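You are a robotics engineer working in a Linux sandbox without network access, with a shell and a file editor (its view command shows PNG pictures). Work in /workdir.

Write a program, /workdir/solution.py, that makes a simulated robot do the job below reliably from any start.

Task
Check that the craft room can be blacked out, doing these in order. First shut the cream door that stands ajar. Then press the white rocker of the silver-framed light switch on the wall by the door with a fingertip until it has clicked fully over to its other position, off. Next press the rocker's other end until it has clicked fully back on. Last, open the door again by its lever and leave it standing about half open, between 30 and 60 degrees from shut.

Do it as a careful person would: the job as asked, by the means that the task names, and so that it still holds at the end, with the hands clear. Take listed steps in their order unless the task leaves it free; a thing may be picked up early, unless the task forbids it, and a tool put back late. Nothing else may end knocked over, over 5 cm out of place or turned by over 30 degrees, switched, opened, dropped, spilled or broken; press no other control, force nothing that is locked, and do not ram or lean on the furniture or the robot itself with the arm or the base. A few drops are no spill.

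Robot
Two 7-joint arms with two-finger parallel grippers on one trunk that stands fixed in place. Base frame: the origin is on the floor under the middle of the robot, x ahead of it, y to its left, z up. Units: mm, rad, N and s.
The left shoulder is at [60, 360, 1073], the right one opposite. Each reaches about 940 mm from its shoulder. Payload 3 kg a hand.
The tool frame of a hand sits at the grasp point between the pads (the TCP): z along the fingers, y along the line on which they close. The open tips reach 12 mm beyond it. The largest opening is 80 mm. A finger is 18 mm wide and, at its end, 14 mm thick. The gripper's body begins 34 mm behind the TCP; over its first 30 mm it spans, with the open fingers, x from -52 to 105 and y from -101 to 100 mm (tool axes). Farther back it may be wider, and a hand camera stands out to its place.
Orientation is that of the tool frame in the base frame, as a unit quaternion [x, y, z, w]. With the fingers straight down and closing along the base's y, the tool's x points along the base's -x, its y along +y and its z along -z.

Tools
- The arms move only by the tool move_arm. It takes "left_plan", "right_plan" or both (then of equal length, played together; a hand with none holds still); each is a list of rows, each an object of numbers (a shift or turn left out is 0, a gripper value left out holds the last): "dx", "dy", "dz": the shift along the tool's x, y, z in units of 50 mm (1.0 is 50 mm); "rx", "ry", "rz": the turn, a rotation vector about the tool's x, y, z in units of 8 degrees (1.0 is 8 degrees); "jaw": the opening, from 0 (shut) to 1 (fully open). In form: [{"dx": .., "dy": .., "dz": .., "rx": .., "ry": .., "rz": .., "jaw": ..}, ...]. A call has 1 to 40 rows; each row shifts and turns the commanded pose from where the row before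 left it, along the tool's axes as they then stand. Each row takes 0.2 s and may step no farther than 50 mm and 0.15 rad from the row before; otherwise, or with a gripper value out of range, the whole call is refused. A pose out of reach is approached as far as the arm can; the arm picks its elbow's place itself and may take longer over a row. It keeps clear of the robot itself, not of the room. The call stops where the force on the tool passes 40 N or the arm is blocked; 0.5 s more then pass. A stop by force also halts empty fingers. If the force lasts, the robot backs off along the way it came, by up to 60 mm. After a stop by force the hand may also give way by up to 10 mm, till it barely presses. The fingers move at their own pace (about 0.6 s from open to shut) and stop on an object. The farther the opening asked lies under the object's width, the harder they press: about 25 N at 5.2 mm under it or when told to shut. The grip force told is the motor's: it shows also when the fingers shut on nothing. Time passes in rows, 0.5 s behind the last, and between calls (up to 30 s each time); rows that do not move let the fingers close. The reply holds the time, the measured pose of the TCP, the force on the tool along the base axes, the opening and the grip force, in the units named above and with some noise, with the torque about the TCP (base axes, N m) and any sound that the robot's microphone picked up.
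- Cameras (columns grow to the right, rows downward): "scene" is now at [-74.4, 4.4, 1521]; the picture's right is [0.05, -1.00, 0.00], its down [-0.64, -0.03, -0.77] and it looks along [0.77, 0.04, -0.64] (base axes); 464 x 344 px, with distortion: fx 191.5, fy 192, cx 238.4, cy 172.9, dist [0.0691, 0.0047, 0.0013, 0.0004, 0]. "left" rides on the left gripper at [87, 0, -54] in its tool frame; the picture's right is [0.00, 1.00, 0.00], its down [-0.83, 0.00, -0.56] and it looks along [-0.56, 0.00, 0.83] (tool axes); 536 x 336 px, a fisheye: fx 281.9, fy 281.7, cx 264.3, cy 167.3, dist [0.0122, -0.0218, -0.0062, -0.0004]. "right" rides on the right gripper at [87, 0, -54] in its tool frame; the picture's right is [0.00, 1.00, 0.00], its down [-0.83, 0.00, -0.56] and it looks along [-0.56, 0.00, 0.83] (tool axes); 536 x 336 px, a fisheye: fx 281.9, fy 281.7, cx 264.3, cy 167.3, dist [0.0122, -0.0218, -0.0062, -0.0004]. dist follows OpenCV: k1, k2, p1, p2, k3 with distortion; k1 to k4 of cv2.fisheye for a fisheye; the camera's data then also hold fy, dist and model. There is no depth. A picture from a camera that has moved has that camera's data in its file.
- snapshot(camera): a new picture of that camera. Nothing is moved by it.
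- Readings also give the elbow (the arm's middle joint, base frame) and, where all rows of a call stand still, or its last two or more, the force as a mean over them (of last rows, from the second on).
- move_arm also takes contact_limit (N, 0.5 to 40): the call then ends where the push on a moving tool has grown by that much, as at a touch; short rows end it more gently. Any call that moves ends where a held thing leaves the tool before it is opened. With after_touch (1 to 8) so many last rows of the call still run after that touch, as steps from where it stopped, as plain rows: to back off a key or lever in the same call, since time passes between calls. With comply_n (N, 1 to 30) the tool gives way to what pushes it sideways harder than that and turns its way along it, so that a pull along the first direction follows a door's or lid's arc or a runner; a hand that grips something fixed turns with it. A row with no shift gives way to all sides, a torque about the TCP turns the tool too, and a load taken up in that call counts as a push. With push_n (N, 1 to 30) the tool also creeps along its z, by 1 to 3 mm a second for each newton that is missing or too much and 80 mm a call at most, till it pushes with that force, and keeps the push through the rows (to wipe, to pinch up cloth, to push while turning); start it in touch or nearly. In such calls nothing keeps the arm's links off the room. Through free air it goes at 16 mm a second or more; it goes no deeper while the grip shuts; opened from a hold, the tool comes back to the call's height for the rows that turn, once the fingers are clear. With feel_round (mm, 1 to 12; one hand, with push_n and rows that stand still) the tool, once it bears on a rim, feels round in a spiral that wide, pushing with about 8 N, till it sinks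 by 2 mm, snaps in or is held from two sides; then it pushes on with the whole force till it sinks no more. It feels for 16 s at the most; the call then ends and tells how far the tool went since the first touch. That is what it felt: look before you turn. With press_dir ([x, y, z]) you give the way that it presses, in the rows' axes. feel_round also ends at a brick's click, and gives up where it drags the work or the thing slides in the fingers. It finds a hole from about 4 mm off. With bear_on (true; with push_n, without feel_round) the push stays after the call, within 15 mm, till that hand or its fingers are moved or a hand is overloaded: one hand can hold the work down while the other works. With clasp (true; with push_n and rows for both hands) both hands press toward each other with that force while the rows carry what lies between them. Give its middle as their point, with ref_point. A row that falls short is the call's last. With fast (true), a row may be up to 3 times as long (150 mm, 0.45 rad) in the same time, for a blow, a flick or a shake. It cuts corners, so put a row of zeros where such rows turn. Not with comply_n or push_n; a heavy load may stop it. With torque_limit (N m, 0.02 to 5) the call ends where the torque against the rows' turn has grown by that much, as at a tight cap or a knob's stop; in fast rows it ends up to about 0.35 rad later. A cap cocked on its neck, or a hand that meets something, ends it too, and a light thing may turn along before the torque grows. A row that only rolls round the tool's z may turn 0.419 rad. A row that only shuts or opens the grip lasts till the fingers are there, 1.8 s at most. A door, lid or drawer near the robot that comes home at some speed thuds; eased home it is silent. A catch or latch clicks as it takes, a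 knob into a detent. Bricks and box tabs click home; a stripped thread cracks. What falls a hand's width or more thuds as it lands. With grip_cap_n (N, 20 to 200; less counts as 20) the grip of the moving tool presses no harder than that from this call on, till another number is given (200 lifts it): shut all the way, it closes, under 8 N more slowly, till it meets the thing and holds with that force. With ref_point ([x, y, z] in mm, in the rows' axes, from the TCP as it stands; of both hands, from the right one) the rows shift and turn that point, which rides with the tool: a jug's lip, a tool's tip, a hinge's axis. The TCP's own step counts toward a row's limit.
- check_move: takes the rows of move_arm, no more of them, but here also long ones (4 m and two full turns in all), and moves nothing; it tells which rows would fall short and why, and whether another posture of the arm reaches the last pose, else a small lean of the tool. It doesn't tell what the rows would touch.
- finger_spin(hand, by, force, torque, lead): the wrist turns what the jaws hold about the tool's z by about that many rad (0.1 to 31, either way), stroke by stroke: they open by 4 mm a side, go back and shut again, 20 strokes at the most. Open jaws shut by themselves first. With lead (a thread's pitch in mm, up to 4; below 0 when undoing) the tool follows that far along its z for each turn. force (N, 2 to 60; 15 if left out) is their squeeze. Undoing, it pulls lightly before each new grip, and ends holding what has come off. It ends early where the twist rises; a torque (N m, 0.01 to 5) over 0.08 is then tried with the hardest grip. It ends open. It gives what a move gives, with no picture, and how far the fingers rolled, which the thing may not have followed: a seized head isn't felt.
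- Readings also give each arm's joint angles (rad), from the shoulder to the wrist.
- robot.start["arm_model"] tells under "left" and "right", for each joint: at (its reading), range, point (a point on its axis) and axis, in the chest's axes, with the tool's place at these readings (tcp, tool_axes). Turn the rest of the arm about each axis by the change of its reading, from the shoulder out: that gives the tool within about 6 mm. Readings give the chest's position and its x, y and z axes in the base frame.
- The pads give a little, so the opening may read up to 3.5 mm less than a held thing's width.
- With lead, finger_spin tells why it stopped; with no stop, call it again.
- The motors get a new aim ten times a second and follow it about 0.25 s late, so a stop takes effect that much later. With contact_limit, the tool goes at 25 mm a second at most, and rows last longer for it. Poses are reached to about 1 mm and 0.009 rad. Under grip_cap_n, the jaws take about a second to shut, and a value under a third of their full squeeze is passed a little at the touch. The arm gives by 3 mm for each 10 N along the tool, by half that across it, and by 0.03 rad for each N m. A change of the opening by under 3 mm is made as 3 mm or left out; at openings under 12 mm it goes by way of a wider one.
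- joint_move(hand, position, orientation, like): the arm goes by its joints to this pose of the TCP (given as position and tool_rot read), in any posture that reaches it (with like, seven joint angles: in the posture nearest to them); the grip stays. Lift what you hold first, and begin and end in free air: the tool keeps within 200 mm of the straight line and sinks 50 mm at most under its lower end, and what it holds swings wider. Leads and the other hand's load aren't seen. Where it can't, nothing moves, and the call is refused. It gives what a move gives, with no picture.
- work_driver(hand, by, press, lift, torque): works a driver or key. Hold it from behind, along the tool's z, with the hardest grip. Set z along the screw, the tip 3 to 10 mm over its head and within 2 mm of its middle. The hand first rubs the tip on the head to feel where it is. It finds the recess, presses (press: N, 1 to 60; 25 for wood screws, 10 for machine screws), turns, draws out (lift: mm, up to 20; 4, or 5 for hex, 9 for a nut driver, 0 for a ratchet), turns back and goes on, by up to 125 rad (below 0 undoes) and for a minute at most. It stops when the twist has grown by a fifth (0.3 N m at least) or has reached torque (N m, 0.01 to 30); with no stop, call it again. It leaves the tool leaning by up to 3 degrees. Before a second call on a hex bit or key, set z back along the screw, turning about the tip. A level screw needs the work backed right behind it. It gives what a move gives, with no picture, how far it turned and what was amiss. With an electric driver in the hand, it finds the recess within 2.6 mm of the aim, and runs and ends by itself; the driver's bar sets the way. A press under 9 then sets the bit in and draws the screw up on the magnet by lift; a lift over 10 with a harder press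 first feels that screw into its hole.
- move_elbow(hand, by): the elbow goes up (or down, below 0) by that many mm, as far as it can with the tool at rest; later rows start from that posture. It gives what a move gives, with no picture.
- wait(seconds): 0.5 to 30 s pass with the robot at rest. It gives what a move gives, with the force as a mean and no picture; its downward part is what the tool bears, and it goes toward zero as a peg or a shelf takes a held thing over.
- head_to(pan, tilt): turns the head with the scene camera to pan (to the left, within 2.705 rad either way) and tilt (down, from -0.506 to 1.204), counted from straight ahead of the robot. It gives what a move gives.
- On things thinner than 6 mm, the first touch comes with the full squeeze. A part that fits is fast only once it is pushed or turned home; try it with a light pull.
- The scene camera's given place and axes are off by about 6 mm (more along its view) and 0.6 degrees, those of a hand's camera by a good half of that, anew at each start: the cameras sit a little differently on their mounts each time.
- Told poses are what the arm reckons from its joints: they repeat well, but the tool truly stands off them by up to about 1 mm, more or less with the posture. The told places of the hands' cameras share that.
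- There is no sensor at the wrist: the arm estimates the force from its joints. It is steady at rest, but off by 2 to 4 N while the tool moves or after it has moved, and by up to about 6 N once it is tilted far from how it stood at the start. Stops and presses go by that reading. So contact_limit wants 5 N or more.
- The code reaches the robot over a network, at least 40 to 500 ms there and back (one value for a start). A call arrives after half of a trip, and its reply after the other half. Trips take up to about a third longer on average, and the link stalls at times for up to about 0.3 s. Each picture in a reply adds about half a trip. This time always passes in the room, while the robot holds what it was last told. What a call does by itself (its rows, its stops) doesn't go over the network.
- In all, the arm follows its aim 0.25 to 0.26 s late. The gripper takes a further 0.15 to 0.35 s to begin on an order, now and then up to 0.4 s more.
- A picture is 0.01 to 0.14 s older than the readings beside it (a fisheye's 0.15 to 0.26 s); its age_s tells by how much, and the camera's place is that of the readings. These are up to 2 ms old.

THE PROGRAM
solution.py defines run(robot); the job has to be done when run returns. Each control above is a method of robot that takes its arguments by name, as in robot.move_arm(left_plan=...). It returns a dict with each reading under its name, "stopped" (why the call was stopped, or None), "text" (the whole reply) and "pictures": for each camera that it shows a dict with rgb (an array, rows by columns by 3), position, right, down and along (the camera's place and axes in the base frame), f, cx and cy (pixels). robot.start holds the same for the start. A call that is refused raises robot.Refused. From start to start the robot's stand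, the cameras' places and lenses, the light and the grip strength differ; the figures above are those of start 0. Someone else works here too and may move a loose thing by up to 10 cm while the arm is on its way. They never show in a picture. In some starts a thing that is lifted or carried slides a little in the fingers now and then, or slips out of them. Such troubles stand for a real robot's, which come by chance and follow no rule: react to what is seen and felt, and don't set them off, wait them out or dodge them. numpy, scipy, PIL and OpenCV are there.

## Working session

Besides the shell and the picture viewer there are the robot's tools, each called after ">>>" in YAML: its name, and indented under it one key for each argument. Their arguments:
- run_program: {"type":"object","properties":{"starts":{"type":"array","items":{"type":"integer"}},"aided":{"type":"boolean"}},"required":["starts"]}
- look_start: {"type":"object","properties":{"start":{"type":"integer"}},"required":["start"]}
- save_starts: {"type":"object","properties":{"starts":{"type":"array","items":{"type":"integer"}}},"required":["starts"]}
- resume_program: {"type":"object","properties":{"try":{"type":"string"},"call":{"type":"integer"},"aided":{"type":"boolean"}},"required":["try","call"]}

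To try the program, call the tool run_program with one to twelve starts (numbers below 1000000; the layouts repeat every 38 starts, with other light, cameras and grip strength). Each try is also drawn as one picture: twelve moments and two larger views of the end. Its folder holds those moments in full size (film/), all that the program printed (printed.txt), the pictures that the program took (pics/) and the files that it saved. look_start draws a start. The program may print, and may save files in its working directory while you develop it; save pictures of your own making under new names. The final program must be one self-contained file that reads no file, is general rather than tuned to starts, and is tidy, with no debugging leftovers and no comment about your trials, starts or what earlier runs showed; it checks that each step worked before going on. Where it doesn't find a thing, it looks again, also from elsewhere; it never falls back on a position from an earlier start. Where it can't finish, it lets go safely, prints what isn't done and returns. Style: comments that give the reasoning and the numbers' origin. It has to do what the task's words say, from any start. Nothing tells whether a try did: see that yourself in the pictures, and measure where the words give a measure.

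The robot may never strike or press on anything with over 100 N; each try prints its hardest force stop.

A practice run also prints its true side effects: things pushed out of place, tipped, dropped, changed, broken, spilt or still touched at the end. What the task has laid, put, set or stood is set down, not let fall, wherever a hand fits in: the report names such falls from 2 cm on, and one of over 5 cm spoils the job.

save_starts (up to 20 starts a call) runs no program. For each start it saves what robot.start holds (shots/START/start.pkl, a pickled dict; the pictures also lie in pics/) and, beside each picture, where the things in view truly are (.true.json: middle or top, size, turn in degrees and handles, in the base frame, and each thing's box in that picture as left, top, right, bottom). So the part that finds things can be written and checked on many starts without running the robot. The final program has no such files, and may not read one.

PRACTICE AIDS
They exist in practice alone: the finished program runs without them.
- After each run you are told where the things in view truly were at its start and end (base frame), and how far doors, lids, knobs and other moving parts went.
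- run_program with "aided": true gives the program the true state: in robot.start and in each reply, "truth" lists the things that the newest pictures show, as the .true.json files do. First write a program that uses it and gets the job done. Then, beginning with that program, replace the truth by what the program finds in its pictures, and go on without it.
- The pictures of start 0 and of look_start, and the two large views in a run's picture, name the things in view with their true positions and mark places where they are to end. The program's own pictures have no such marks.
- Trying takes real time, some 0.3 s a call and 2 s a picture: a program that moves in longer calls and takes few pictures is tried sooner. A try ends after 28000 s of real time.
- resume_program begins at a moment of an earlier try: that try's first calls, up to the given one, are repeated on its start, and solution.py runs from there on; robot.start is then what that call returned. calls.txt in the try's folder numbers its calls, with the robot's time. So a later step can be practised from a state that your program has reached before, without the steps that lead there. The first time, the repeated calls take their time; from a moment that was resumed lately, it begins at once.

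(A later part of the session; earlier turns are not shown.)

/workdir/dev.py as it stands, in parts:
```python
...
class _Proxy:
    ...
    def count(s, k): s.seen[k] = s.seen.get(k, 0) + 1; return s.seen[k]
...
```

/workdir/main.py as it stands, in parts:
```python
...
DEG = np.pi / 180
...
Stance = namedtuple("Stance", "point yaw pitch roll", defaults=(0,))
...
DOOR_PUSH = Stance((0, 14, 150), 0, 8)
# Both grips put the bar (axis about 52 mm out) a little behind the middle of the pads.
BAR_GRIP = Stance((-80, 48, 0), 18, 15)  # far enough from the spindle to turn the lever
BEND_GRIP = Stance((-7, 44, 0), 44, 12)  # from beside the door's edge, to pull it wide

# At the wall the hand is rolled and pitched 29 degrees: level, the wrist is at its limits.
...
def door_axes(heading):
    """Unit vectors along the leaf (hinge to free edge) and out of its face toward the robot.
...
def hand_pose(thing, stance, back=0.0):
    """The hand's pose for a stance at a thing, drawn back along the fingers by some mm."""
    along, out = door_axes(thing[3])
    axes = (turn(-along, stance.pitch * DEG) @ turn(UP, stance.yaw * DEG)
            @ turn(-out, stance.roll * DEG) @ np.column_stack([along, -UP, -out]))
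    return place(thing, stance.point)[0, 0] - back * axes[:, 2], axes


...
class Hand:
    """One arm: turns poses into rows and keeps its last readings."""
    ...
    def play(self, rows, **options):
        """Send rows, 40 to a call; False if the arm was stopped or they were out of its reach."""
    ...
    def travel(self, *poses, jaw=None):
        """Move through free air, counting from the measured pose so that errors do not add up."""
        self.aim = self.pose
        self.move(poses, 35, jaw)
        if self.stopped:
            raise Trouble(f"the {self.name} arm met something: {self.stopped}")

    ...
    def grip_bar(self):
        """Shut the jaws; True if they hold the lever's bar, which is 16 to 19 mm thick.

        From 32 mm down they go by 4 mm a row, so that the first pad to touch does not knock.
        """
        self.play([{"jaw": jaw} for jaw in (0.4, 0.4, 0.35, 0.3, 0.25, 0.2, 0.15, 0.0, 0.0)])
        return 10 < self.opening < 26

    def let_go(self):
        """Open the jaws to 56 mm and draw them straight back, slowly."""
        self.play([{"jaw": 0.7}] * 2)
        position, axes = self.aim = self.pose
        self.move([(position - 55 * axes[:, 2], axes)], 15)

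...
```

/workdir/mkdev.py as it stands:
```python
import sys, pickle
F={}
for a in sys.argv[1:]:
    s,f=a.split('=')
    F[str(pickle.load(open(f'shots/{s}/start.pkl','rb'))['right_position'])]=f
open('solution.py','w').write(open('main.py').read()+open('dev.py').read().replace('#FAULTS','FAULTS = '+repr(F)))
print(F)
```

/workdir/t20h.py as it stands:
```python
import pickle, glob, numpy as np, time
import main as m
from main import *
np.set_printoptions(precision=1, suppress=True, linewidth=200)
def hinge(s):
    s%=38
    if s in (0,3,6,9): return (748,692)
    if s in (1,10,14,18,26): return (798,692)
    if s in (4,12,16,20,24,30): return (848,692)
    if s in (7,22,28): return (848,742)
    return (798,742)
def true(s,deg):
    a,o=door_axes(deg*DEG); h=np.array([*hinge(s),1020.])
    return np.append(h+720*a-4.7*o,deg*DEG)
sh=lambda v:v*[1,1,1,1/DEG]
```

```bash
cd /workdir; cmp main.py solution.py && cmp solution.py runs/018_start1064/solution.py && echo same; for s in 1064 6052 8026 9031 12056 11047; do echo "$s: $(awk '{printf "%s", ($4=="move_arm"?"m":$4=="joint_move"?"J":$4=="snapshot"?"s":$4=="wait"?"w":$4=="head_to"?"H":"?")}' runs/018_start$s/calls.txt)"; done; echo; paste <(sed -n 19,60p runs/018_start11047/calls.txt) <(sed -n 19,60p runs/018_start6052/calls.txt) | cut -c1-120; ls runs/018_start12056 runs/018_start12056/pics | tr '\n' ' '
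```

```text
same
1064: mJmHwsJmwsmwsmwsHwsmmmmmmwsmwsmJmwsmwsmwsmwsmmmwsmwsmmmwsmJmmmmmmmmmmmwsmwsmmmmmmmHws
6052: mJmHwsJmwsmwsmwsHwsmmmmmmwsmwsmJmwsmwsmwsmwsmmmwsmwsmmmwsmJmmmmmmmmmmmmwsmwsmmmmmmmHws
8026: mJmHwsJmwsmwsmwsHwsmmmmmmwsmwsmJmwsmwsmwsmwsmmmwsmwsmmmwsmJmmmmmmmmmmmmwsmwsmmmmmmmHws
9031: mJmHwsJmwsmwsmwsHwsmmmmmmwsmwsmJmwsmwsmwsmwsmmmwsmwsmmmwsmJmmmmmmmmmmmwsmwsmmmmmmmHwsHwsHws
12056: mJmHwsJmwsmwsmwsHwsmmmmmmwsmwsmJmwsmwsmwsmwsmmmwsmwsmmmwsmJmmmmmmmmmmmmwsmwsmmmmmmmwsmwsmmmmmmmHws
11047: mJmHwsJmwsmwsmwsHwsmmmmmmwsmwsmJmwsmwsmwsmwsmmmwsmwsmmmwsmJmmmmmmmmmmmwsmwsmmmmmmmHws

19 25.4 s snapshot	19 24.6 s snapshot
20 27.1 s move_arm	20 26.3 s move_arm
21 28.4 s move_arm	21 27.5 s move_arm
22 37.4 s move_arm	22 36.3 s move_arm
23 43.8 s move_arm	23 42.6 s move_arm
24 45.2 s move_arm	24 44.8 s move_arm
25 46.3 s move_arm	25 47.1 s move_arm
26 47.4 s wait	26 48.2 s wait
27 47.6 s snapshot	27 48.4 s snapshot
28 49.3 s move_arm	28 50.0 s move_arm
29 50.5 s wait	29 51.1 s wait
30 50.6 s snapshot	30 51.2 s snapshot
31 53.0 s move_arm	31 53.5 s move_arm
32 55.7 s joint_move	32 56.2 s joint_move
33 56.5 s move_arm	33 57.0 s move_arm
34 57.7 s wait	34 58.2 s wait
35 57.9 s snapshot	35 58.3 s snapshot
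36 59.9 s move_arm	36 60.3 s move_arm
37 61.0 s wait	37 61.4 s wait
38 61.2 s snapshot	38 61.6 s snapshot
39 62.3 s move_arm	39 63.0 s move_arm
40 63.5 s wait	40 64.1 s wait
41 63.6 s snapshot	41 64.3 s snapshot
42 65.4 s move_arm	42 65.9 s move_arm
43 66.5 s wait	43 67.0 s wait
44 66.7 s snapshot	44 67.1 s snapshot
45 68.1 s move_arm	45 68.4 s move_arm
46 74.4 s move_arm	46 74.1 s move_arm
47 76.5 s move_arm	47 75.4 s move_arm
48 77.6 s wait	48 76.5 s wait
49 77.8 s snapshot	49 76.6 s snapshot
50 79.5 s move_arm	50 77.5 s move_arm
51 80.7 s wait	51 78.6 s wait
52 80.8 s snapshot	52 78.8 s snapshot
53 82.2 s move_arm	53 80.1 s move_arm
54 87.9 s move_arm	54 86.1 s move_arm
55 89.4 s move_arm	55 87.5 s move_arm
56 90.5 s wait	56 88.7 s wait
57 90.7 s snapshot	57 88.8 s snapshot
58 92.8 s move_arm	58 90.7 s move_arm
59 96.9 s joint_move	59 95.7 s joint_move
60 98.8 s move_arm	60 97.5 s move_arm
runs/018_start12056: calls.txt film film.png pics printed.txt solution.py  runs/018_start12056/pics: 000_left.json 000_left.png 000_right.json 000_right.png 000_scene.json 000_scene.png 007_scene.json 007_scene.png 012_right.json 012_right.png 015_right.json 015_right.png 019_right.json 019_right.png 022_scene.json 022_scene.png 032_right.json 032_right.png 036_right.json 036_right.png 042_right.json 042_right.png 046_right.json 046_right.png 049_right.json 049_right.png 053_right.json 053_right.png 059_right.json 059_right.png 063_right.json 063_right.png 069_right.json 069_right.png 091_right.json 091_right.png 094_right.json 094_right.png 105_right.json 105_right.png 109_right.json 109_right.png 121_scene.json 121_scene.png 
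```

View /workdir/runs/018_start12056/film.png

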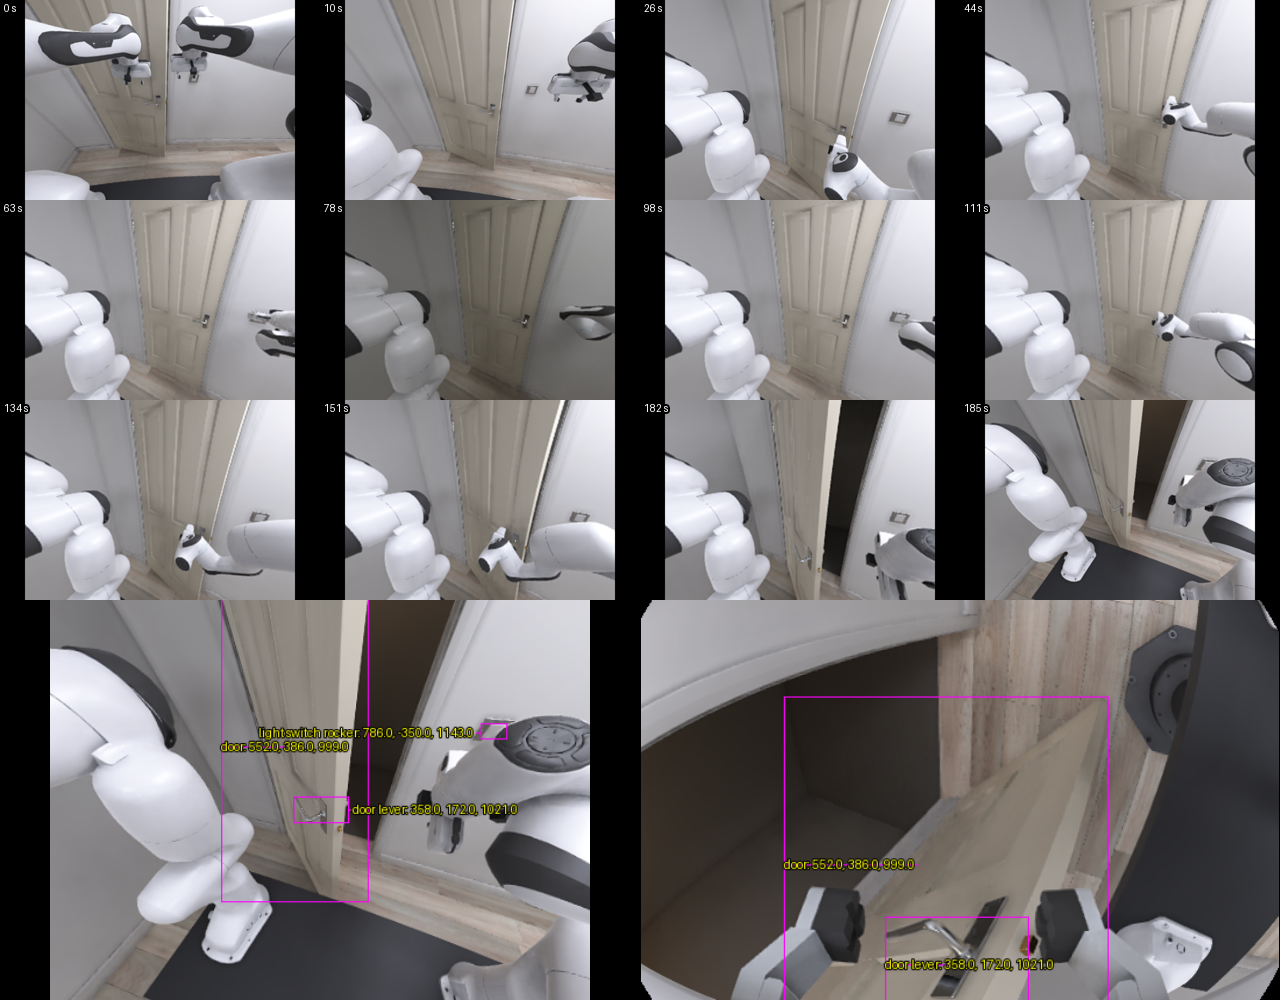

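```bash
cd /workdir && sed -n 60,72p runs/018_start12056/calls.txt | tr '\n' ';'; cat > solution.py <<'EOF'
def run(robot):
    print("\n".join(l[:300] for l in robot.start["text"].splitlines() if not l.startswith(("left_", "chest", "head"))))
EOF
```

```text
60 105.2 s move_arm;61 107.5 s move_arm;62 111.0 s move_arm;63 114.4 s move_arm;64 115.9 s move_arm;65 116.8 s move_arm;66 119.1 s move_arm;67 127.0 s move_arm;68 130.5 s move_arm;69 132.7 s move_arm;70 134.2 s move_arm;71 136.6 s move_arm;72 137.8 s wait;
```

>>> resume_program:
  try: "018_start12056"
  call: 68

```text
start 12056: the program ran to its end; ended at 131 s after 0 calls; force stops 0; side effects: panel door lever is still touched; picture: runs/019_start12056/film.png
truly, at the start (base frame, mm): door middle [720.0, 307.0, 999.0], turned to 15.0 degrees (shut 0.0, open 100.0); light switch rocker middle [786.0, -350.0, 1143.0], turned to 7.0 degrees (shut -7.0, open 7.0); door lever middle [645.0, 28.0, 1021.0], turned to -0.0 degrees (shut 0.0, open 40.0)
truly, at the end (base frame, mm): door middle [709.0, 309.0, 999.0], turned to 16.6 degrees (shut 0.0, open 100.0); light switch rocker middle [786.0, -350.0, 1143.0], turned to 7.0 degrees (shut -7.0, open 7.0); door lever middle [627.0, 33.0, 1021.0], turned to -0.0 degrees (shut 0.0, open 40.0)
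truly, parts that move: door turns from 0 (shut) to 100 (open) degrees: 15 at the start, -0 to 16.6 on the way, 16.6 at the end; light switch rocker turns from -7 (shut) to 7 (open) degrees: 7 at the start, -7 to 7 on the way, 7 at the end; door lever turns from 0 (shut) to 40 (open) degrees: -0 at the start, -0 to 37.8 on the way, -0 at the end
clock: 130.5
right_position: [582.8, 89.2, 1017.0]
right_tool_rot: [-0.547, 0.566, -0.413, 0.459]
right_force: [6.1, 2.3, -7.4]
right_ft_torque: [-0.59, 0.3, -0.23]
right_opening: 0.0
right_finger_force: 29.4
right_joint angles: [0.78, 0.339, 0.073, 2.023, -1.991, 0.894, 0.904]
right_elbow: [185.1, -226.9, 1344.1]
right joints allow a turn about the tool's z of: [1.222, -4.538]
stopped in row 15 (right hand): the held thing left the tool; the commanded pose is now the measured one
```

>>> resume_program:
  try: "018_start11047"
  call: 46

```text
start 11047: the program ran to its end; ended at 74 s after 0 calls; force stops 0; side effects: light switch rocker1 is still touched; picture: runs/020_start11047/film.png
truly, at the start (base frame, mm): door middle [720.0, 357.0, 999.0], turned to 15.0 degrees (shut 0.0, open 100.0); light switch rocker middle [786.0, -300.0, 1143.0], turned to 7.0 degrees (shut -7.0, open 7.0); door lever middle [645.0, 78.0, 1021.0], turned to -0.0 degrees (shut 0.0, open 40.0)
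truly, at the end (base frame, mm): door middle [822.0, 350.0, 999.0], turned to -0.0 degrees (shut 0.0, open 100.0); light switch rocker middle [786.0, -300.0, 1143.0], turned to -7.0 degrees (shut -7.0, open 7.0); door lever middle [822.0, 61.0, 1021.0], turned to -0.0 degrees (shut 0.0, open 40.0)
truly, parts that move: door turns from 0 (shut) to 100 (open) degrees: 15 at the start, -0 to 15 on the way, -0 at the end; light switch rocker turns from -7 (shut) to 7 (open) degrees: 7 at the start, -7 to 7 on the way, -7 at the end; door lever turns from 0 (shut) to 40 (open) degrees: -0 at the start, -0 to -0 on the way, -0 at the end
clock: 74.4
right_position: [770.3, -299.9, 1158.0]
right_tool_rot: [0.005, 0.862, -0.003, 0.507]
right_force: [1.6, 3.2, 1.5]
right_ft_torque: [-0.1, 0.53, -0.42]
right_opening: 0.0
right_finger_force: 29.0
right_joint angles: [-2.436, -0.244, 2.449, 2.068, -0.222, -0.183, 0.372]
right_elbow: [199.1, -311.0, 1364.1]
right joints allow a turn about the tool's z of: [3.142, -5.061]
heard: click
stopped in row 28 (right hand): the force on the tool changed by as much as was asked; the commanded pose now lies on the row's line, as far along as the tool got
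```

```bash
cd /workdir && cp main.py solution.py && cmp solution.py runs/018_start1064/solution.py && echo restored
```

```text
restored
```

```bash
cd /workdir && cat > solution.py <<'EOF'
def run(robot):
    print("\n".join(l[:200] for l in robot.start["text"].splitlines() if l.startswith(("right_pos", "right_tool", "right_force", "right_open", "right_fing", "stopped", "heard"))))
EOF
cat > t23.py <<'EOF'
import re, glob, numpy as np
from t20h import *
# TCP in the true door's axes at the bar grip, and opening through the pull
for d in sorted(glob.glob('runs/01[1-6]_*')):
    s=int(d.split('start')[1]); f=glob.glob(d+'/log.txt') or glob.glob(d+'/printed.txt')
    L=[l for l in open(f[0]) if re.match(r'\d+ m ',l)]
    i=[k for k,l in enumerate(L) if "'contact_limit': 25" in l]
    if not i: continue
    j=max(k for k in range(i[0]) if "'contact_limit': 8" in L[k])+1
    p=[k for k in range(j,len(L)) if 'comply' in L[k]][0]
    def rd(l):
        m=re.search(r'\[([-\d., ]+)\] F \[[^]]*\] ([\d.]+)',l); return np.array(eval(m[1])),float(m[2])
    T=true(s,0); P,o=rd(L[j]); a,out=door_axes(0.)
    print(d[5:],'along %.1f out %.1f up %.1f'%((P-T[:3])@a,(P-T[:3])@out,P[2]-1020),'opening',o,rd(L[p-1])[1],rd(L[p])[1])
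EOF
python t23.py
```

```text
011_start10 along -80.0 out 48.6 up -1.0 opening 16.2 15.9 15.9
011_start12 along -78.9 out 48.9 up -2.2 opening 16.4 16.1 16.1
011_start13 along -80.0 out 48.4 up -2.4 opening 15.9 15.9 15.9
011_start2 along -78.2 out 47.5 up -2.0 opening 15.7 15.4 15.1
011_start28 along -78.3 out 48.6 up -1.3 opening 16.0 16.0 16.0
011_start38 along -81.1 out 49.7 up -1.3 opening 16.6 16.4 16.4
011_start41 along -79.2 out 48.5 up -1.8 opening 16.2 15.9 15.9
011_start44 along -78.5 out 48.6 up -1.2 opening 16.2 15.9 15.9
011_start45 along -80.0 out 47.9 up -1.7 opening 16.0 16.0 15.7
011_start8 along -81.7 out 50.0 up -1.8 opening 16.2 16.2 15.8
011_start9 along -80.5 out 49.3 up -1.2 opening 16.3 16.0 16.0
012_start0 along -78.6 out 47.8 up -1.5 opening 15.7 15.7 55.7
012_start22 along -79.1 out 49.0 up -0.6 opening 16.3 16.3 15.9
012_start3 along -81.1 out 49.6 up -1.1 opening 16.4 16.1 16.1
012_start4 along -79.2 out 50.2 up -0.9 opening 16.3 16.1 16.1
012_start54 along -79.7 out 48.8 up -1.2 opening 16.2 16.0 15.8
012_start6 along -80.0 out 48.3 up -1.9 opening 16.1 15.7 15.7
012_start7 along -79.9 out 47.9 up -1.8 opening 16.0 16.0 16.0
013_start0 along -78.2 out 48.9 up -0.7 opening 16.3 16.0 16.0
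013_start22 along -78.8 out 48.4 up -1.0 opening 16.3 15.9 15.9
013_start3 along -80.0 out 49.8 up -1.0 opening 16.4 16.4 16.4
013_start4 along -78.9 out 48.9 up -1.3 opening 16.1 15.9 15.9
013_start6 along -80.5 out 47.8 up -2.0 opening 15.7 15.7 15.4
013_start7 along -78.7 out 48.8 up -1.4 opening 16.2 16.0 16.0
016_start0 along -77.8 out 49.1 up -0.9 opening 16.3 16.0 16.0
016_start22 along -78.5 out 48.4 up -1.0 opening 16.3 16.3 15.9
016_start28 along -79.1 out 48.7 up -1.3 opening 16.0 16.0 16.0
016_start3 along -80.6 out 49.2 up -1.0 opening 16.4 16.1 16.1
016_start4 along -79.6 out 50.1 up -0.9 opening 16.6 16.3 16.1
016_start8 along -80.9 out 49.8 up -1.8 opening 16.6 16.2 16.2
```

>>> resume_program:
  try: "018_start12056"
  call: 62

```text
start 12056: the program ran to its end; ended at 111 s after 0 calls; force stops 0; side effects: panel door lever is still touched; picture: runs/021_start12056/film.png
truly, at the start (base frame, mm): door middle [720.0, 307.0, 999.0], turned to 15.0 degrees (shut 0.0, open 100.0); light switch rocker middle [786.0, -350.0, 1143.0], turned to 7.0 degrees (shut -7.0, open 7.0); door lever middle [645.0, 28.0, 1021.0], turned to -0.0 degrees (shut 0.0, open 40.0)
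truly, at the end (base frame, mm): door middle [822.0, 300.0, 999.0], turned to -0.0 degrees (shut 0.0, open 100.0); light switch rocker middle [786.0, -350.0, 1143.0], turned to 7.0 degrees (shut -7.0, open 7.0); door lever middle [822.0, 11.0, 1021.0], turned to -0.0 degrees (shut 0.0, open 40.0)
truly, parts that move: door turns from 0 (shut) to 100 (open) degrees: 15 at the start, -0 to 15 on the way, -0 at the end; light switch rocker turns from -7 (shut) to 7 (open) degrees: 7 at the start, -7 to 7 on the way, 7 at the end; door lever turns from 0 (shut) to 40 (open) degrees: -0 at the start, -0 to -0 on the way, -0 at the end
right_position: [754.9, 52.8, 1017.3]
right_tool_rot: [0.618, -0.495, 0.341, -0.507]
right_force: [-1.1, 0.9, -0.7]
right_opening: 15.4
right_finger_force: 38.2
```

>>> resume_program:
  try: "018_start12056"
  call: 67

```text
start 12056: the program ran to its end; ended at 127 s after 0 calls; force stops 0; side effects: panel door lever is still touched; picture: runs/022_start12056/film.png
truly, at the start (base frame, mm): door middle [720.0, 307.0, 999.0], turned to 15.0 degrees (shut 0.0, open 100.0); light switch rocker middle [786.0, -350.0, 1143.0], turned to 7.0 degrees (shut -7.0, open 7.0); door lever middle [645.0, 28.0, 1021.0], turned to -0.0 degrees (shut 0.0, open 40.0)
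truly, at the end (base frame, mm): door middle [799.0, 299.0, 999.0], turned to 3.4 degrees (shut 0.0, open 100.0); door lever middle [782.0, 11.0, 1021.0], turned to -0.0 degrees (shut 0.0, open 40.0)
truly, parts that move: door turns from 0 (shut) to 100 (open) degrees: 15 at the start, -0 to 15 on the way, 3.4 at the end; light switch rocker turns from -7 (shut) to 7 (open) degrees: 7 at the start, 7 to 7 on the way, 7 at the end; door lever turns from 0 (shut) to 40 (open) degrees: -0 at the start, -0 to 37.8 on the way, -0 at the end
right_position: [719.3, 56.0, 1017.0]
right_tool_rot: [0.607, -0.507, 0.358, -0.496]
right_force: [-2.1, -5.2, -0.8]
right_opening: 14.3
right_finger_force: 34.3
```

```bash
cd /workdir && cp main.py solution.py && cmp solution.py runs/018_start1064/solution.py && echo restored
```

```text
restored
```

```bash
cd /workdir && cat main.py > solution.py; cat >> solution.py <<'EOF'


def run(robot):
    hand = Hand(robot, "right")
    hand.let_go()
    lever = np.array([802.7, -28, 1020, 0])
    res = []
    for out in range(44, 72, 2):
        pose = hand_pose(lever, BAR_GRIP._replace(point=(-80, out, 0)))
        hand.travel(pose); hand.travel(pose); hand.grip_bar()
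        res.append((round(float(802.7 - hand.pose[0][0]), 1), hand.opening))
        hand.play([{"jaw": 0.6}] * 2)
    print("bar", res)
    hand.let_go()
EOF
```

```text
(no output)
```

>>> resume_program:
  try: "018_start12056"
  call: 62

```text
start 12056: the program ran to its end; ended at 216 s after 60 calls; force stops 0; side effects: none; picture: runs/023_start12056/film.png
truly, at the start (base frame, mm): door middle [720.0, 307.0, 999.0], turned to 15.0 degrees (shut 0.0, open 100.0); light switch rocker middle [786.0, -350.0, 1143.0], turned to 7.0 degrees (shut -7.0, open 7.0); door lever middle [645.0, 28.0, 1021.0], turned to -0.0 degrees (shut 0.0, open 40.0)
truly, at the end (base frame, mm): door middle [821.0, 300.0, 999.0], turned to 0.1 degrees (shut 0.0, open 100.0); door lever middle [820.0, 11.0, 1021.0], turned to -0.0 degrees (shut 0.0, open 40.0)
truly, parts that move: door turns from 0 (shut) to 100 (open) degrees: 15 at the start, -0 to 15 on the way, 0.1 at the end; light switch rocker turns from -7 (shut) to 7 (open) degrees: 7 at the start, 7 to 7 on the way, 7 at the end; door lever turns from 0 (shut) to 40 (open) degrees: -0 at the start, -0 to -0 on the way, -0 at the end
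bar [(41.8, 0.0), (41.8, 0.0), (47.7, 15.1), (50.3, 16.2), (52.3, 16.7), (53.8, 17.3), (55.9, 17.3), (57.3, 17.6), (59.6, 17.8), (62.1, 17.8), (63.5, 17.3), (65.7, 17.6), (67.3, 17.6), (69.5, 17.0)]
```

```bash
cd /workdir && cat main.py > solution.py; cat >> solution.py <<'EOF'


def run(robot):
    hand = Hand(robot, "right")
    a, o = door_axes(23.85 * DEG)
    lever = np.append(np.array([848, 692, 1020.]) + 720 * a - 4.7 * o, 23.85 * DEG)
    rel = lambda: (round(float((hand.pose[0] - lever[:3]) @ a), 1), round(float((hand.pose[0] - lever[:3]) @ o), 1))
    print("start", rel())
    for name, points in (("depth", [(-7 + 0.695 * b, 44 + 0.72 * b) for b in (0, 3, 6, 9, 12, 15, 18, 21, -3, -6, -9)]),):
        res = []
        for al, out in points:
            pose = hand_pose(lever, BEND_GRIP._replace(point=(al, out, 0)))
            hand.travel(pose); hand.travel(pose); at = rel(); hand.grip_bar()
            res.append((at, hand.opening))
            hand.play([{"jaw": 0.6}] * 2)
        print(name, res)
    hand.let_go()
EOF
```

```text
(no output)
```

>>> resume_program:
  try: "013_start4"
  call: 104

```text
start 4: the program ran to its end; ended at 287 s after 46 calls; force stops 0; side effects: none; picture: runs/024_start4/film.png
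truly, at the start (base frame, mm): door middle [770.0, 307.0, 999.0], turned to 15.0 degrees (shut 0.0, open 100.0); light switch rocker middle [836.0, -350.0, 1143.0], turned to 7.0 degrees (shut -7.0, open 7.0); door lever middle [695.0, 28.0, 1021.0], turned to -0.0 degrees (shut 0.0, open 40.0)
truly, at the end (base frame, mm): door middle [711.0, 324.0, 999.0], turned to 23.9 degrees (shut 0.0, open 100.0); light switch rocker middle [836.0, -350.0, 1143.0], turned to 7.0 degrees (shut -7.0, open 7.0); door lever middle [594.0, 60.0, 1021.0], turned to -0.0 degrees (shut 0.0, open 40.0)
truly, parts that move: door turns from 0 (shut) to 100 (open) degrees: 15 at the start, 15 to 23.9 on the way, 23.9 at the end; light switch rocker turns from -7 (shut) to 7 (open) degrees: 7 at the start, 7 to 7 on the way, 7 at the end; door lever turns from 0 (shut) to 40 (open) degrees: -0 at the start, -0 to -0 on the way, -0 at the end
start (-6.2, 44.8)
depth [((-6.8, 44.3), 18.6), ((-4.4, 46.1), 19.3), ((-3.1, 48.0), 19.1), ((-0.1, 50.4), 19.1), ((1.9, 52.4), 18.9), ((3.8, 54.8), 18.4), ((5.8, 56.2), 17.5), ((6.8, 58.3), 16.8), ((-9.4, 42.2), 17.7), ((-10.8, 39.4), 16.8), ((-13.8, 37.4), 15.6)]
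```

```bash
cd /workdir && cp main.py solution.py && echo restored
```

```text
restored
```

```bash
cd /workdir && python - <<'EOF'
s=open('main.py').read()
def rep(a,b):
    global s
    assert s.count(a)==1,(s.count(a),a)
    s=s.replace(a,b)
rep('''# Both grips put the bar (axis about 52 mm out) a little behind the middle of the pads.
BAR_GRIP = Stance((-80, 48, 0), 18, 15)  # far enough from the spindle to turn the lever
BEND_GRIP = Stance((-7, 44, 0), 44, 12)  # from beside the door's edge, to pull it wide
''','''# The bar's axis runs 60 mm out and bends into its neck at about 50. Both grips put it some 3 mm
# behind the middle of the pads, which leaves 10 mm for errors inward and more for the pull.
BAR_GRIP = Stance((-80, 57, 0), 18, 15)  # far enough from the spindle to turn the lever
BEND_GRIP = Stance((-3, 48, 0), 44, 12)  # from beside the door's edge, to pull it wide
''')
rep("which is 16 to 19 mm thick","which is 17 to 19 mm thick")
open('main.py','w').write(s)
EOF
awk 'length>100{print FILENAME": "FNR": "length}' main.py; python mkdev.py 0=slip1 3=slip2c 6=short 22=slip2a
```

```text
{'[509.0, -296.2, 1329.1]': 'slip1', '[482.4, -190.3, 1300.4]': 'slip2c', '[541.5, -233.1, 1306.7]': 'short', '[549.0, -256.6, 1286.1]': 'slip2a'}
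```

>>> run_program:
  starts: [12056,11047,9,38,0,3,6,22]

```text
start 12056: the program ran to its end; ended at 158 s after 85 calls; force stops 0; side effects: none; picture: runs/025_start12056/film.png
truly, at the start (base frame, mm): door middle [720.0, 307.0, 999.0], turned to 15.0 degrees (shut 0.0, open 100.0); light switch rocker middle [786.0, -350.0, 1143.0], turned to 7.0 degrees (shut -7.0, open 7.0); door lever middle [645.0, 28.0, 1021.0], turned to -0.0 degrees (shut 0.0, open 40.0)
truly, at the end (base frame, mm): door middle [553.0, 385.0, 999.0], turned to 42.0 degrees (shut 0.0, open 100.0); light switch rocker middle [786.0, -350.0, 1143.0], turned to 7.0 degrees (shut -7.0, open 7.0); door lever middle [360.0, 170.0, 1021.0], turned to -0.0 degrees (shut 0.0, open 40.0)
truly, parts that move: door turns from 0 (shut) to 100 (open) degrees: 15 at the start, -0 to 42 on the way, 42 at the end; light switch rocker turns from -7 (shut) to 7 (open) degrees: 7 at the start, -7 to 7 on the way, 7 at the end; door lever turns from 0 (shut) to 40 (open) degrees: -0 at the start, -0 to 36.6 on the way, -0 at the end
fault: None
Done: door shut, light off and on again, door left 40 degrees open.

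start 11047: the program ran to its end; ended at 163 s after 87 calls; force stops 0; side effects: none; picture: runs/025_start11047/film.png
truly, at the start (base frame, mm): door middle [720.0, 357.0, 999.0], turned to 15.0 degrees (shut 0.0, open 100.0); light switch rocker middle [786.0, -300.0, 1143.0], turned to 7.0 degrees (shut -7.0, open 7.0); door lever middle [645.0, 78.0, 1021.0], turned to -0.0 degrees (shut 0.0, open 40.0)
truly, at the end (base frame, mm): door middle [559.0, 430.0, 999.0], turned to 41.0 degrees (shut 0.0, open 100.0); light switch rocker middle [786.0, -300.0, 1143.0], turned to 7.0 degrees (shut -7.0, open 7.0); door lever middle [370.0, 212.0, 1021.0], turned to -0.0 degrees (shut 0.0, open 40.0)
truly, parts that move: door turns from 0 (shut) to 100 (open) degrees: 15 at the start, -0 to 41 on the way, 41 at the end; light switch rocker turns from -7 (shut) to 7 (open) degrees: 7 at the start, -7 to 7 on the way, 7 at the end; door lever turns from 0 (shut) to 40 (open) degrees: -0 at the start, -0 to 36.8 on the way, -0 at the end
fault: None
Done: door shut, light off and on again, door left 40 degrees open.

start 9: the program ran to its end; ended at 144 s after 85 calls; force stops 0; side effects: none; picture: runs/025_start9/film.png
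truly, at the start (base frame, mm): door middle [670.0, 307.0, 999.0], turned to 15.0 degrees (shut 0.0, open 100.0); light switch rocker middle [736.0, -350.0, 1143.0], turned to 7.0 degrees (shut -7.0, open 7.0); door lever middle [595.0, 28.0, 1021.0], turned to -0.0 degrees (shut 0.0, open 40.0)
truly, at the end (base frame, mm): door middle [502.0, 386.0, 999.0], turned to 42.2 degrees (shut 0.0, open 100.0); door lever middle [308.0, 172.0, 1021.0], turned to -0.0 degrees (shut 0.0, open 40.0)
truly, parts that move: door turns from 0 (shut) to 100 (open) degrees: 15 at the start, -0 to 42.3 on the way, 42.2 at the end; light switch rocker turns from -7 (shut) to 7 (open) degrees: 7 at the start, -7 to 7 on the way, 7 at the end; door lever turns from 0 (shut) to 40 (open) degrees: -0 at the start, -0 to 36.6 on the way, -0 at the end
fault: None
Done: door shut, light off and on again, door left 40 degrees open.

start 38: the program ran to its end; ended at 144 s after 85 calls; force stops 0; side effects: none; picture: runs/025_start38/film.png
truly, at the start (base frame, mm): door middle [670.0, 307.0, 999.0], turned to 15.0 degrees (shut 0.0, open 100.0); light switch rocker middle [736.0, -350.0, 1143.0], turned to 7.0 degrees (shut -7.0, open 7.0); door lever middle [595.0, 28.0, 1021.0], turned to -0.0 degrees (shut 0.0, open 40.0)
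truly, at the end (base frame, mm): door middle [512.0, 378.0, 999.0], turned to 40.4 degrees (shut 0.0, open 100.0); light switch rocker middle [736.0, -350.0, 1143.0], turned to 7.0 degrees (shut -7.0, open 7.0); door lever middle [325.0, 158.0, 1021.0], turned to -0.0 degrees (shut 0.0, open 40.0)
truly, parts that move: door turns from 0 (shut) to 100 (open) degrees: 15 at the start, -0 to 40.4 on the way, 40.4 at the end; light switch rocker turns from -7 (shut) to 7 (open) degrees: 7 at the start, -7 to 7 on the way, 7 at the end; door lever turns from 0 (shut) to 40 (open) degrees: -0 at the start, -0 to 36.7 on the way, -0 at the end
fault: None
Done: door shut, light off and on again, door left 41 degrees open.

start 0: the program ran to its end; ended at 215 s after 105 calls; force stops 0; side effects: none; picture: runs/025_start0/film.png
truly, at the start (base frame, mm): door middle [670.0, 307.0, 999.0], turned to 15.0 degrees (shut 0.0, open 100.0); light switch rocker middle [736.0, -350.0, 1143.0], turned to 7.0 degrees (shut -7.0, open 7.0); door lever middle [595.0, 28.0, 1021.0], turned to -0.0 degrees (shut 0.0, open 40.0)
truly, at the end (base frame, mm): door middle [509.0, 381.0, 999.0], turned to 41.0 degrees (shut 0.0, open 100.0); door lever middle [319.0, 163.0, 1021.0], turned to -0.0 degrees (shut 0.0, open 40.0)
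truly, parts that move: door turns from 0 (shut) to 100 (open) degrees: 15 at the start, -0 to 41 on the way, 41 at the end; light switch rocker turns from -7 (shut) to 7 (open) degrees: 7 at the start, -7 to 7 on the way, 7 at the end; door lever turns from 0 (shut) to 40 (open) degrees: -0 at the start, -0 to 37.2 on the way, -0 at the end
fault: slip1
Done: door shut, light off and on again, door left 39 degrees open.

start 3: the program ran to its end; ended at 169 s after 98 calls; force stops 0; side effects: none; picture: runs/025_start3/film.png
truly, at the start (base frame, mm): door middle [670.0, 307.0, 999.0], turned to 15.0 degrees (shut 0.0, open 100.0); light switch rocker middle [736.0, -350.0, 1143.0], turned to 7.0 degrees (shut -7.0, open 7.0); door lever middle [595.0, 28.0, 1021.0], turned to -0.0 degrees (shut 0.0, open 40.0)
truly, at the end (base frame, mm): door middle [515.0, 376.0, 999.0], turned to 39.9 degrees (shut 0.0, open 100.0); door lever middle [330.0, 154.0, 1021.0], turned to -0.0 degrees (shut 0.0, open 40.0)
truly, parts that move: door turns from 0 (shut) to 100 (open) degrees: 15 at the start, -0 to 39.9 on the way, 39.9 at the end; light switch rocker turns from -7 (shut) to 7 (open) degrees: 7 at the start, -7 to 7 on the way, 7 at the end; door lever turns from 0 (shut) to 40 (open) degrees: -0 at the start, -0 to 36.7 on the way, -0 at the end
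fault: slip2c
Done: door shut, light off and on again, door left 40 degrees open.

start 6: the program ran to its end; ended at 175 s after 100 calls; force stops 0; side effects: none; picture: runs/025_start6/film.png
truly, at the start (base frame, mm): door middle [670.0, 307.0, 999.0], turned to 15.0 degrees (shut 0.0, open 100.0); light switch rocker middle [736.0, -350.0, 1143.0], turned to 7.0 degrees (shut -7.0, open 7.0); door lever middle [595.0, 28.0, 1021.0], turned to -0.0 degrees (shut 0.0, open 40.0)
truly, at the end (base frame, mm): door middle [506.0, 383.0, 999.0], turned to 41.5 degrees (shut 0.0, open 100.0); light switch rocker middle [736.0, -350.0, 1143.0], turned to 7.0 degrees (shut -7.0, open 7.0); door lever middle [315.0, 166.0, 1021.0], turned to -0.0 degrees (shut 0.0, open 40.0)
truly, parts that move: door turns from 0 (shut) to 100 (open) degrees: 15 at the start, -0 to 41.5 on the way, 41.5 at the end; light switch rocker turns from -7 (shut) to 7 (open) degrees: 7 at the start, -7 to 7 on the way, 7 at the end; door lever turns from 0 (shut) to 40 (open) degrees: -0 at the start, -0 to 36.8 on the way, -0 at the end
fault: short
Done: door shut, light off and on again, door left 40 degrees open.

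start 22: the program ran to its end; ended at 191 s after 101 calls; force stops 0; side effects: none; picture: runs/025_start22/film.png
truly, at the start (base frame, mm): door middle [770.0, 357.0, 999.0], turned to 15.0 degrees (shut 0.0, open 100.0); light switch rocker middle [836.0, -300.0, 1143.0], turned to 7.0 degrees (shut -7.0, open 7.0); door lever middle [695.0, 78.0, 1021.0], turned to -0.0 degrees (shut 0.0, open 40.0)
truly, at the end (base frame, mm): door middle [606.0, 433.0, 999.0], turned to 41.6 degrees (shut 0.0, open 100.0); light switch rocker middle [836.0, -300.0, 1143.0], turned to 7.0 degrees (shut -7.0, open 7.0); door lever middle [414.0, 217.0, 1021.0], turned to -0.0 degrees (shut 0.0, open 40.0)
truly, parts that move: door turns from 0 (shut) to 100 (open) degrees: 15 at the start, -0 to 41.6 on the way, 41.6 at the end; light switch rocker turns from -7 (shut) to 7 (open) degrees: 7 at the start, -7 to 7 on the way, 7 at the end; door lever turns from 0 (shut) to 40 (open) degrees: -0 at the start, -0 to 36.5 on the way, -0 at the end
fault: slip2a
Done: door shut, light off and on again, door left 40 degrees open.
```

```bash
cd /workdir; grep -H -E "passed its limit|reach|left the tool" runs/025_*/log.txt | cut -c1-240; for d in runs/025_*; do echo "$d: $(awk '/== flip_rocker -1/{p=1} p' $d/log.txt | grep -E '^[0-9]+ m ' | sed -E 's/.*F \[[^]]*\] ([0-9.]+) .*/\1/' | awk '$1<30 && $1>1' | tr '\n' ' ')"; done; grep -E "contact_limit" runs/025_start11047/log.txt | sed -E 's/\[[-0-9., ]+\] \[/[/; s/the force on the tool//' | cut -c1-170
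```

```text
runs/025_start0: 17.6 16.0 16.0 16.0 17.3 17.6 17.3 19.8 19.2 
runs/025_start11047: 17.5 16.0 16.0 16.0 17.1 16.0 19.0 18.2 
runs/025_start12056: 17.8 15.9 15.9 15.9 17.3 15.9 19.2 18.6 
runs/025_start22: 17.8 16.3 15.9 15.9 17.4 15.9 19.2 20.7 18.9 
runs/025_start3: 18.0 16.1 16.1 16.1 17.7 17.1 19.2 17.1 17.1 
runs/025_start38: 17.6 16.0 16.0 16.0 17.4 17.2 18.9 18.3 
runs/025_start6: 17.5 15.7 15.7 15.7 16.8 17.5 15.7 15.7 15.7 17.1 15.7 18.9 17.8 
runs/025_start9: 17.5 16.0 16.0 16.0 17.5 16.0 19.4 17.9 
22 m 33.3 26 {'contact_limit': 7} [686.9, 28.1, 1170.1] F [3.3, 2.0, 1.4] 0.0 ['stopped in row 10 (right hand):  changed by as much as was asked; the commanded pose now '
23 m 41.0 35 {'contact_limit': 28} [721.2, 22.4, 1169.0] F [2.8, 3.2, 0.6] 0.0 [0.35, 0.36, 0.34, 1.7, -1.92, 0.91, 0.5] 
24 m 44.2 25 {'contact_limit': 7} [769.3, 17.9, 1169.0] F [1.5, 3.8, 1.8] 0.0 ['stopped in row 6 (right hand):  changed by as much as was asked; the commanded pose now l'
25 m 50.6 36 {'contact_limit': 28} [787.7, 17.1, 1167.4] F [-3.2, 1.3, -1.6] 0.0 ['heard: click', 'stopped in row 29 (right hand):  changed by as much as was asked; the c
48 m 81.8 33 {'contact_limit': 14} [770.4, -300.5, 1159.1] F [-0.7, 3.8, -1.1] 0.0 ['heard: click', 'stopped in row 28 (right hand):  changed by as much as was asked; the
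56 m 94.9 33 {'contact_limit': 14} [770.7, -301.0, 1122.5] F [-1.6, 3.3, 1.1] 0.0 ['heard: click', 'stopped in row 29 (right hand):  changed by as much as was asked; the 
63 m 109.6 8 {'contact_limit': 8} [745.1, 101.9, 1019.6] F [1.5, 2.0, 1.3] 55.9 [0.5, 0.68, 0.12, 1.44, -2.36, 0.43, 0.92] 
67 m 119.4 8 {'contact_limit': 25} [707.6, 90.2, 973.5] F [4.2, 13.0, 16.2] 16.0 [0.68, 0.65, -0.01, 1.6, -1.82, 0.63, -0.09] 
79 m 145.8 8 {'contact_limit': 8} [469.3, 103.2, 1019.0] F [0.7, 3.5, 1.7] 55.9 [0.78, 0.14, 0.19, 2.33, -2.34, 0.92, 1.23] 
```

```bash
cd /workdir && cat > t24.py <<'EOF'
import re, numpy as np
from t20h import *
end={12056:42.0,11047:41.0,9:42.2,38:40.4,6:41.5}
for s,deg in end.items():
    L=open(f'runs/025_start{s}/log.txt').read().splitlines()
    p=[k for k,l in enumerate(L) if 'comply' in l]
    def rd(l):
        m=re.search(r'\[([-\d., ]+)\] F (\[[^]]*\]) ([\d.]+)',l); return np.array(eval(m[1])),m[2],float(m[3])
    f=[l for l in L[p[0]:] if 'fit_lever' in l][0]; T=np.array(re.search(r'\[(.*)\]',f)[1].split(),float); T[3]*=DEG
    o=[]
    for k,T in ((p[0],T),(p[1],true(s,deg))):
        P,F,op=rd(L[k]); a,out=door_axes(T[3]); o.append('along %.1f out %.1f up %.1f F %s open %.1f'%((P-T[:3])@a,(P-T[:3])@out,P[2]-1020,F,op))
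    print(s,' | '.join(o))
EOF
python t24.py
```

```text
12056 along -80.5 out 58.2 up 1.1 F [1.1, 1.1, -5.8] open 15.9 | along -2.6 out 50.7 up 0.6 F [-1.2, 0.4, 2.2] open 18.6
11047 along -80.0 out 56.8 up 1.1 F [2.6, 6.1, -2.2] open 16.0 | along -2.7 out 48.8 up 0.6 F [4.5, 4.7, 2.5] open 18.2
9 along -80.9 out 58.9 up 2.0 F [-1.3, 4.0, -5.1] open 16.0 | along -1.8 out 50.7 up 1.0 F [-2.7, 1.1, 2.8] open 17.9
38 along -80.8 out 56.1 up 0.9 F [-3.5, 1.8, -2.4] open 17.2 | along -3.5 out 50.9 up 0.5 F [-1.9, 3.9, -2.2] open 18.3
6 along -80.3 out 58.0 up 1.4 F [-1.9, -0.5, -10.9] open 15.7 | along -3.3 out 50.4 up 0.7 F [0.1, 0.5, 2.7] open 17.8
```

```bash
cd /workdir && cp main.py solution.py && python -c "import solution" && sed -n 1,75p solution.py
```

```text
"""Shut the door, switch the light off and on again, then open the door about half way.

The right hand does all the work; the left arm is only swung out of the door's way.
Things are found by laying their known outlines over the pictures. A thing's pose is
(x, y, z, heading), and points on it are (along, out, up); see door_axes. The lever's pose
is that of the place where its spindle meets the door's face, the switch's that of the
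rocker's middle. A hand's pose is (position of the TCP, tool axes as columns).
Units are mm, rad and N, in the base frame unless a comment says otherwise.
"""
import itertools
from collections import namedtuple

import cv2
import numpy as np
from scipy.spatial.transform import Rotation

LEFT, UP = np.eye(3)[1:]
DEG = np.pi / 180

# Sizes of the fittings, measured in rectified hand-camera pictures.
PLATE_HALF_WIDTH, PLATE_TOP, PLATE_BOTTOM, PLATE_THICKNESS = 20.0, 59.0, -88.0, 3.0
# Of the lever's arched bar only the side that mirrors the room stands out: a band along here.
BAND = np.array([(-15, 60, 2), (-30, 60, 3), (-45, 60, 4), (-60, 60, 4),
                 (-75, 59, 3), (-88, 58, 1), (-100, 57, -1), (-112, 56, -2)], float)
BAND_HALF_WIDTH = 4.5
ROCKER_HALF_WIDTH, ROCKER_HALF_HEIGHT, FRAME_HALF = 22.0, 28.0, 41.0

# Corners of one fully open, black finger pad as the hand camera sees it from its nominal
# place: (right, down) in the plane through the TCP, 94 mm ahead. The other is its mirror image.
PAD_OUTLINE = np.array([(38.4, 28.3), (48.7, 28.3), (55.3, 40.9),
                        (49.2, 51.9), (40.7, 51.9), (36.0, 37.7)])
PAD_DEPTH = 94.0

# A place for the hand at a thing: the TCP's point on it, and how many degrees the fingers are
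# turned from pointing square at it (to the left, downward, about themselves). With no roll the
# jaws close vertically and the camera rides on the right, looking 34 degrees to the left.
Stance = namedtuple("Stance", "point yaw pitch roll", defaults=(0,))

# Views of the lever. The fingers stay at least 70 mm from the bar and do not hide it.
FAR_VIEW = Stance((45, 190, 130), 8, 11)
CLOSE_VIEWS = (Stance((-40, 155, 135), -5, 20), Stance((32, 172, 30), 15, 10))
# With the door swung toward the robot, these keep the wrist off the trunk.
SIDE_VIEWS = (Stance((32, 163, 120), 15, 15), Stance((65, 145, 5), 25, 10))
# The shut tips reach 14 mm past the TCP; 150 mm up, the gripper's body is clear of the lever.
DOOR_PUSH = Stance((0, 14, 150), 0, 8)
# The bar's axis runs 60 mm out and bends into its neck at about 50. Both grips put it some 3 mm
# behind the middle of the pads, which leaves 10 mm for errors inward and more for the pull.
BAR_GRIP = Stance((-80, 57, 0), 18, 15)  # far enough from the spindle to turn the lever
BEND_GRIP = Stance((-3, 48, 0), 44, 12)  # from beside the door's edge, to pull it wide

# At the wall the hand is rolled and pitched 29 degrees: level, the wrist is at its limits.
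# The camera then looks nearly square at the wall. These are taken from the shut door's lever.
CHANGE_OVER = Stance((20, 330, 180), -5, 20)  # room to swing the wrist round
WALL_VIEWS = [Stance((along, 280, up), 0, 29, 90)
              for along, up in ((300, 230), (300, 60), (500, 200), (300, 380))]
# These are taken from the switch.
SWITCH_VIEWS = (Stance((-30, 140, 70), 0, 29, 90), Stance((30, 110, 50), 0, 29, 90))
BEFORE_SWITCH = Stance((0, 90, 20), 0, 29, 90)

# Joint angles that pick the arm's posture, well inside the joints' ranges for the work ahead.
PARKED_POSTURE = [-1.57, -0.2, 0.0, 1.7, 0.0, 1.6, 0.0]
LOOKING_POSTURE = [0.7, -0.4, 0.3, 2.5, -1.6, 1.2, 0.6]
SWITCH_POSTURE = [0.0, -0.8, 0.0, 2.7, 0.0, 0.2, 0.0]
LEVER_POSTURE = [0.6, -0.2, 0.2, 2.5, -2.3, 0.8, 0.9]

LEVER_TURN = 36.5 * DEG  # the latch is free from about 30 degrees; the lever's stop is at 40
PAST_LATCH = 3 * DEG  # the bolt meets its strike at 1.5 degrees
# The door swings at the robot. With the bar grip the wrist meets the trunk near 30 degrees, and
# the bend grip is within the wrist's range from about 20, so the grip is changed in between.
CHANGE_GRIP = 23 * DEG
# Well inside the 30 to 60 asked for, yet short of the 45 at which the leaf may reach the stand.
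HALF_OPEN = 40 * DEG


class Trouble(Exception):
```

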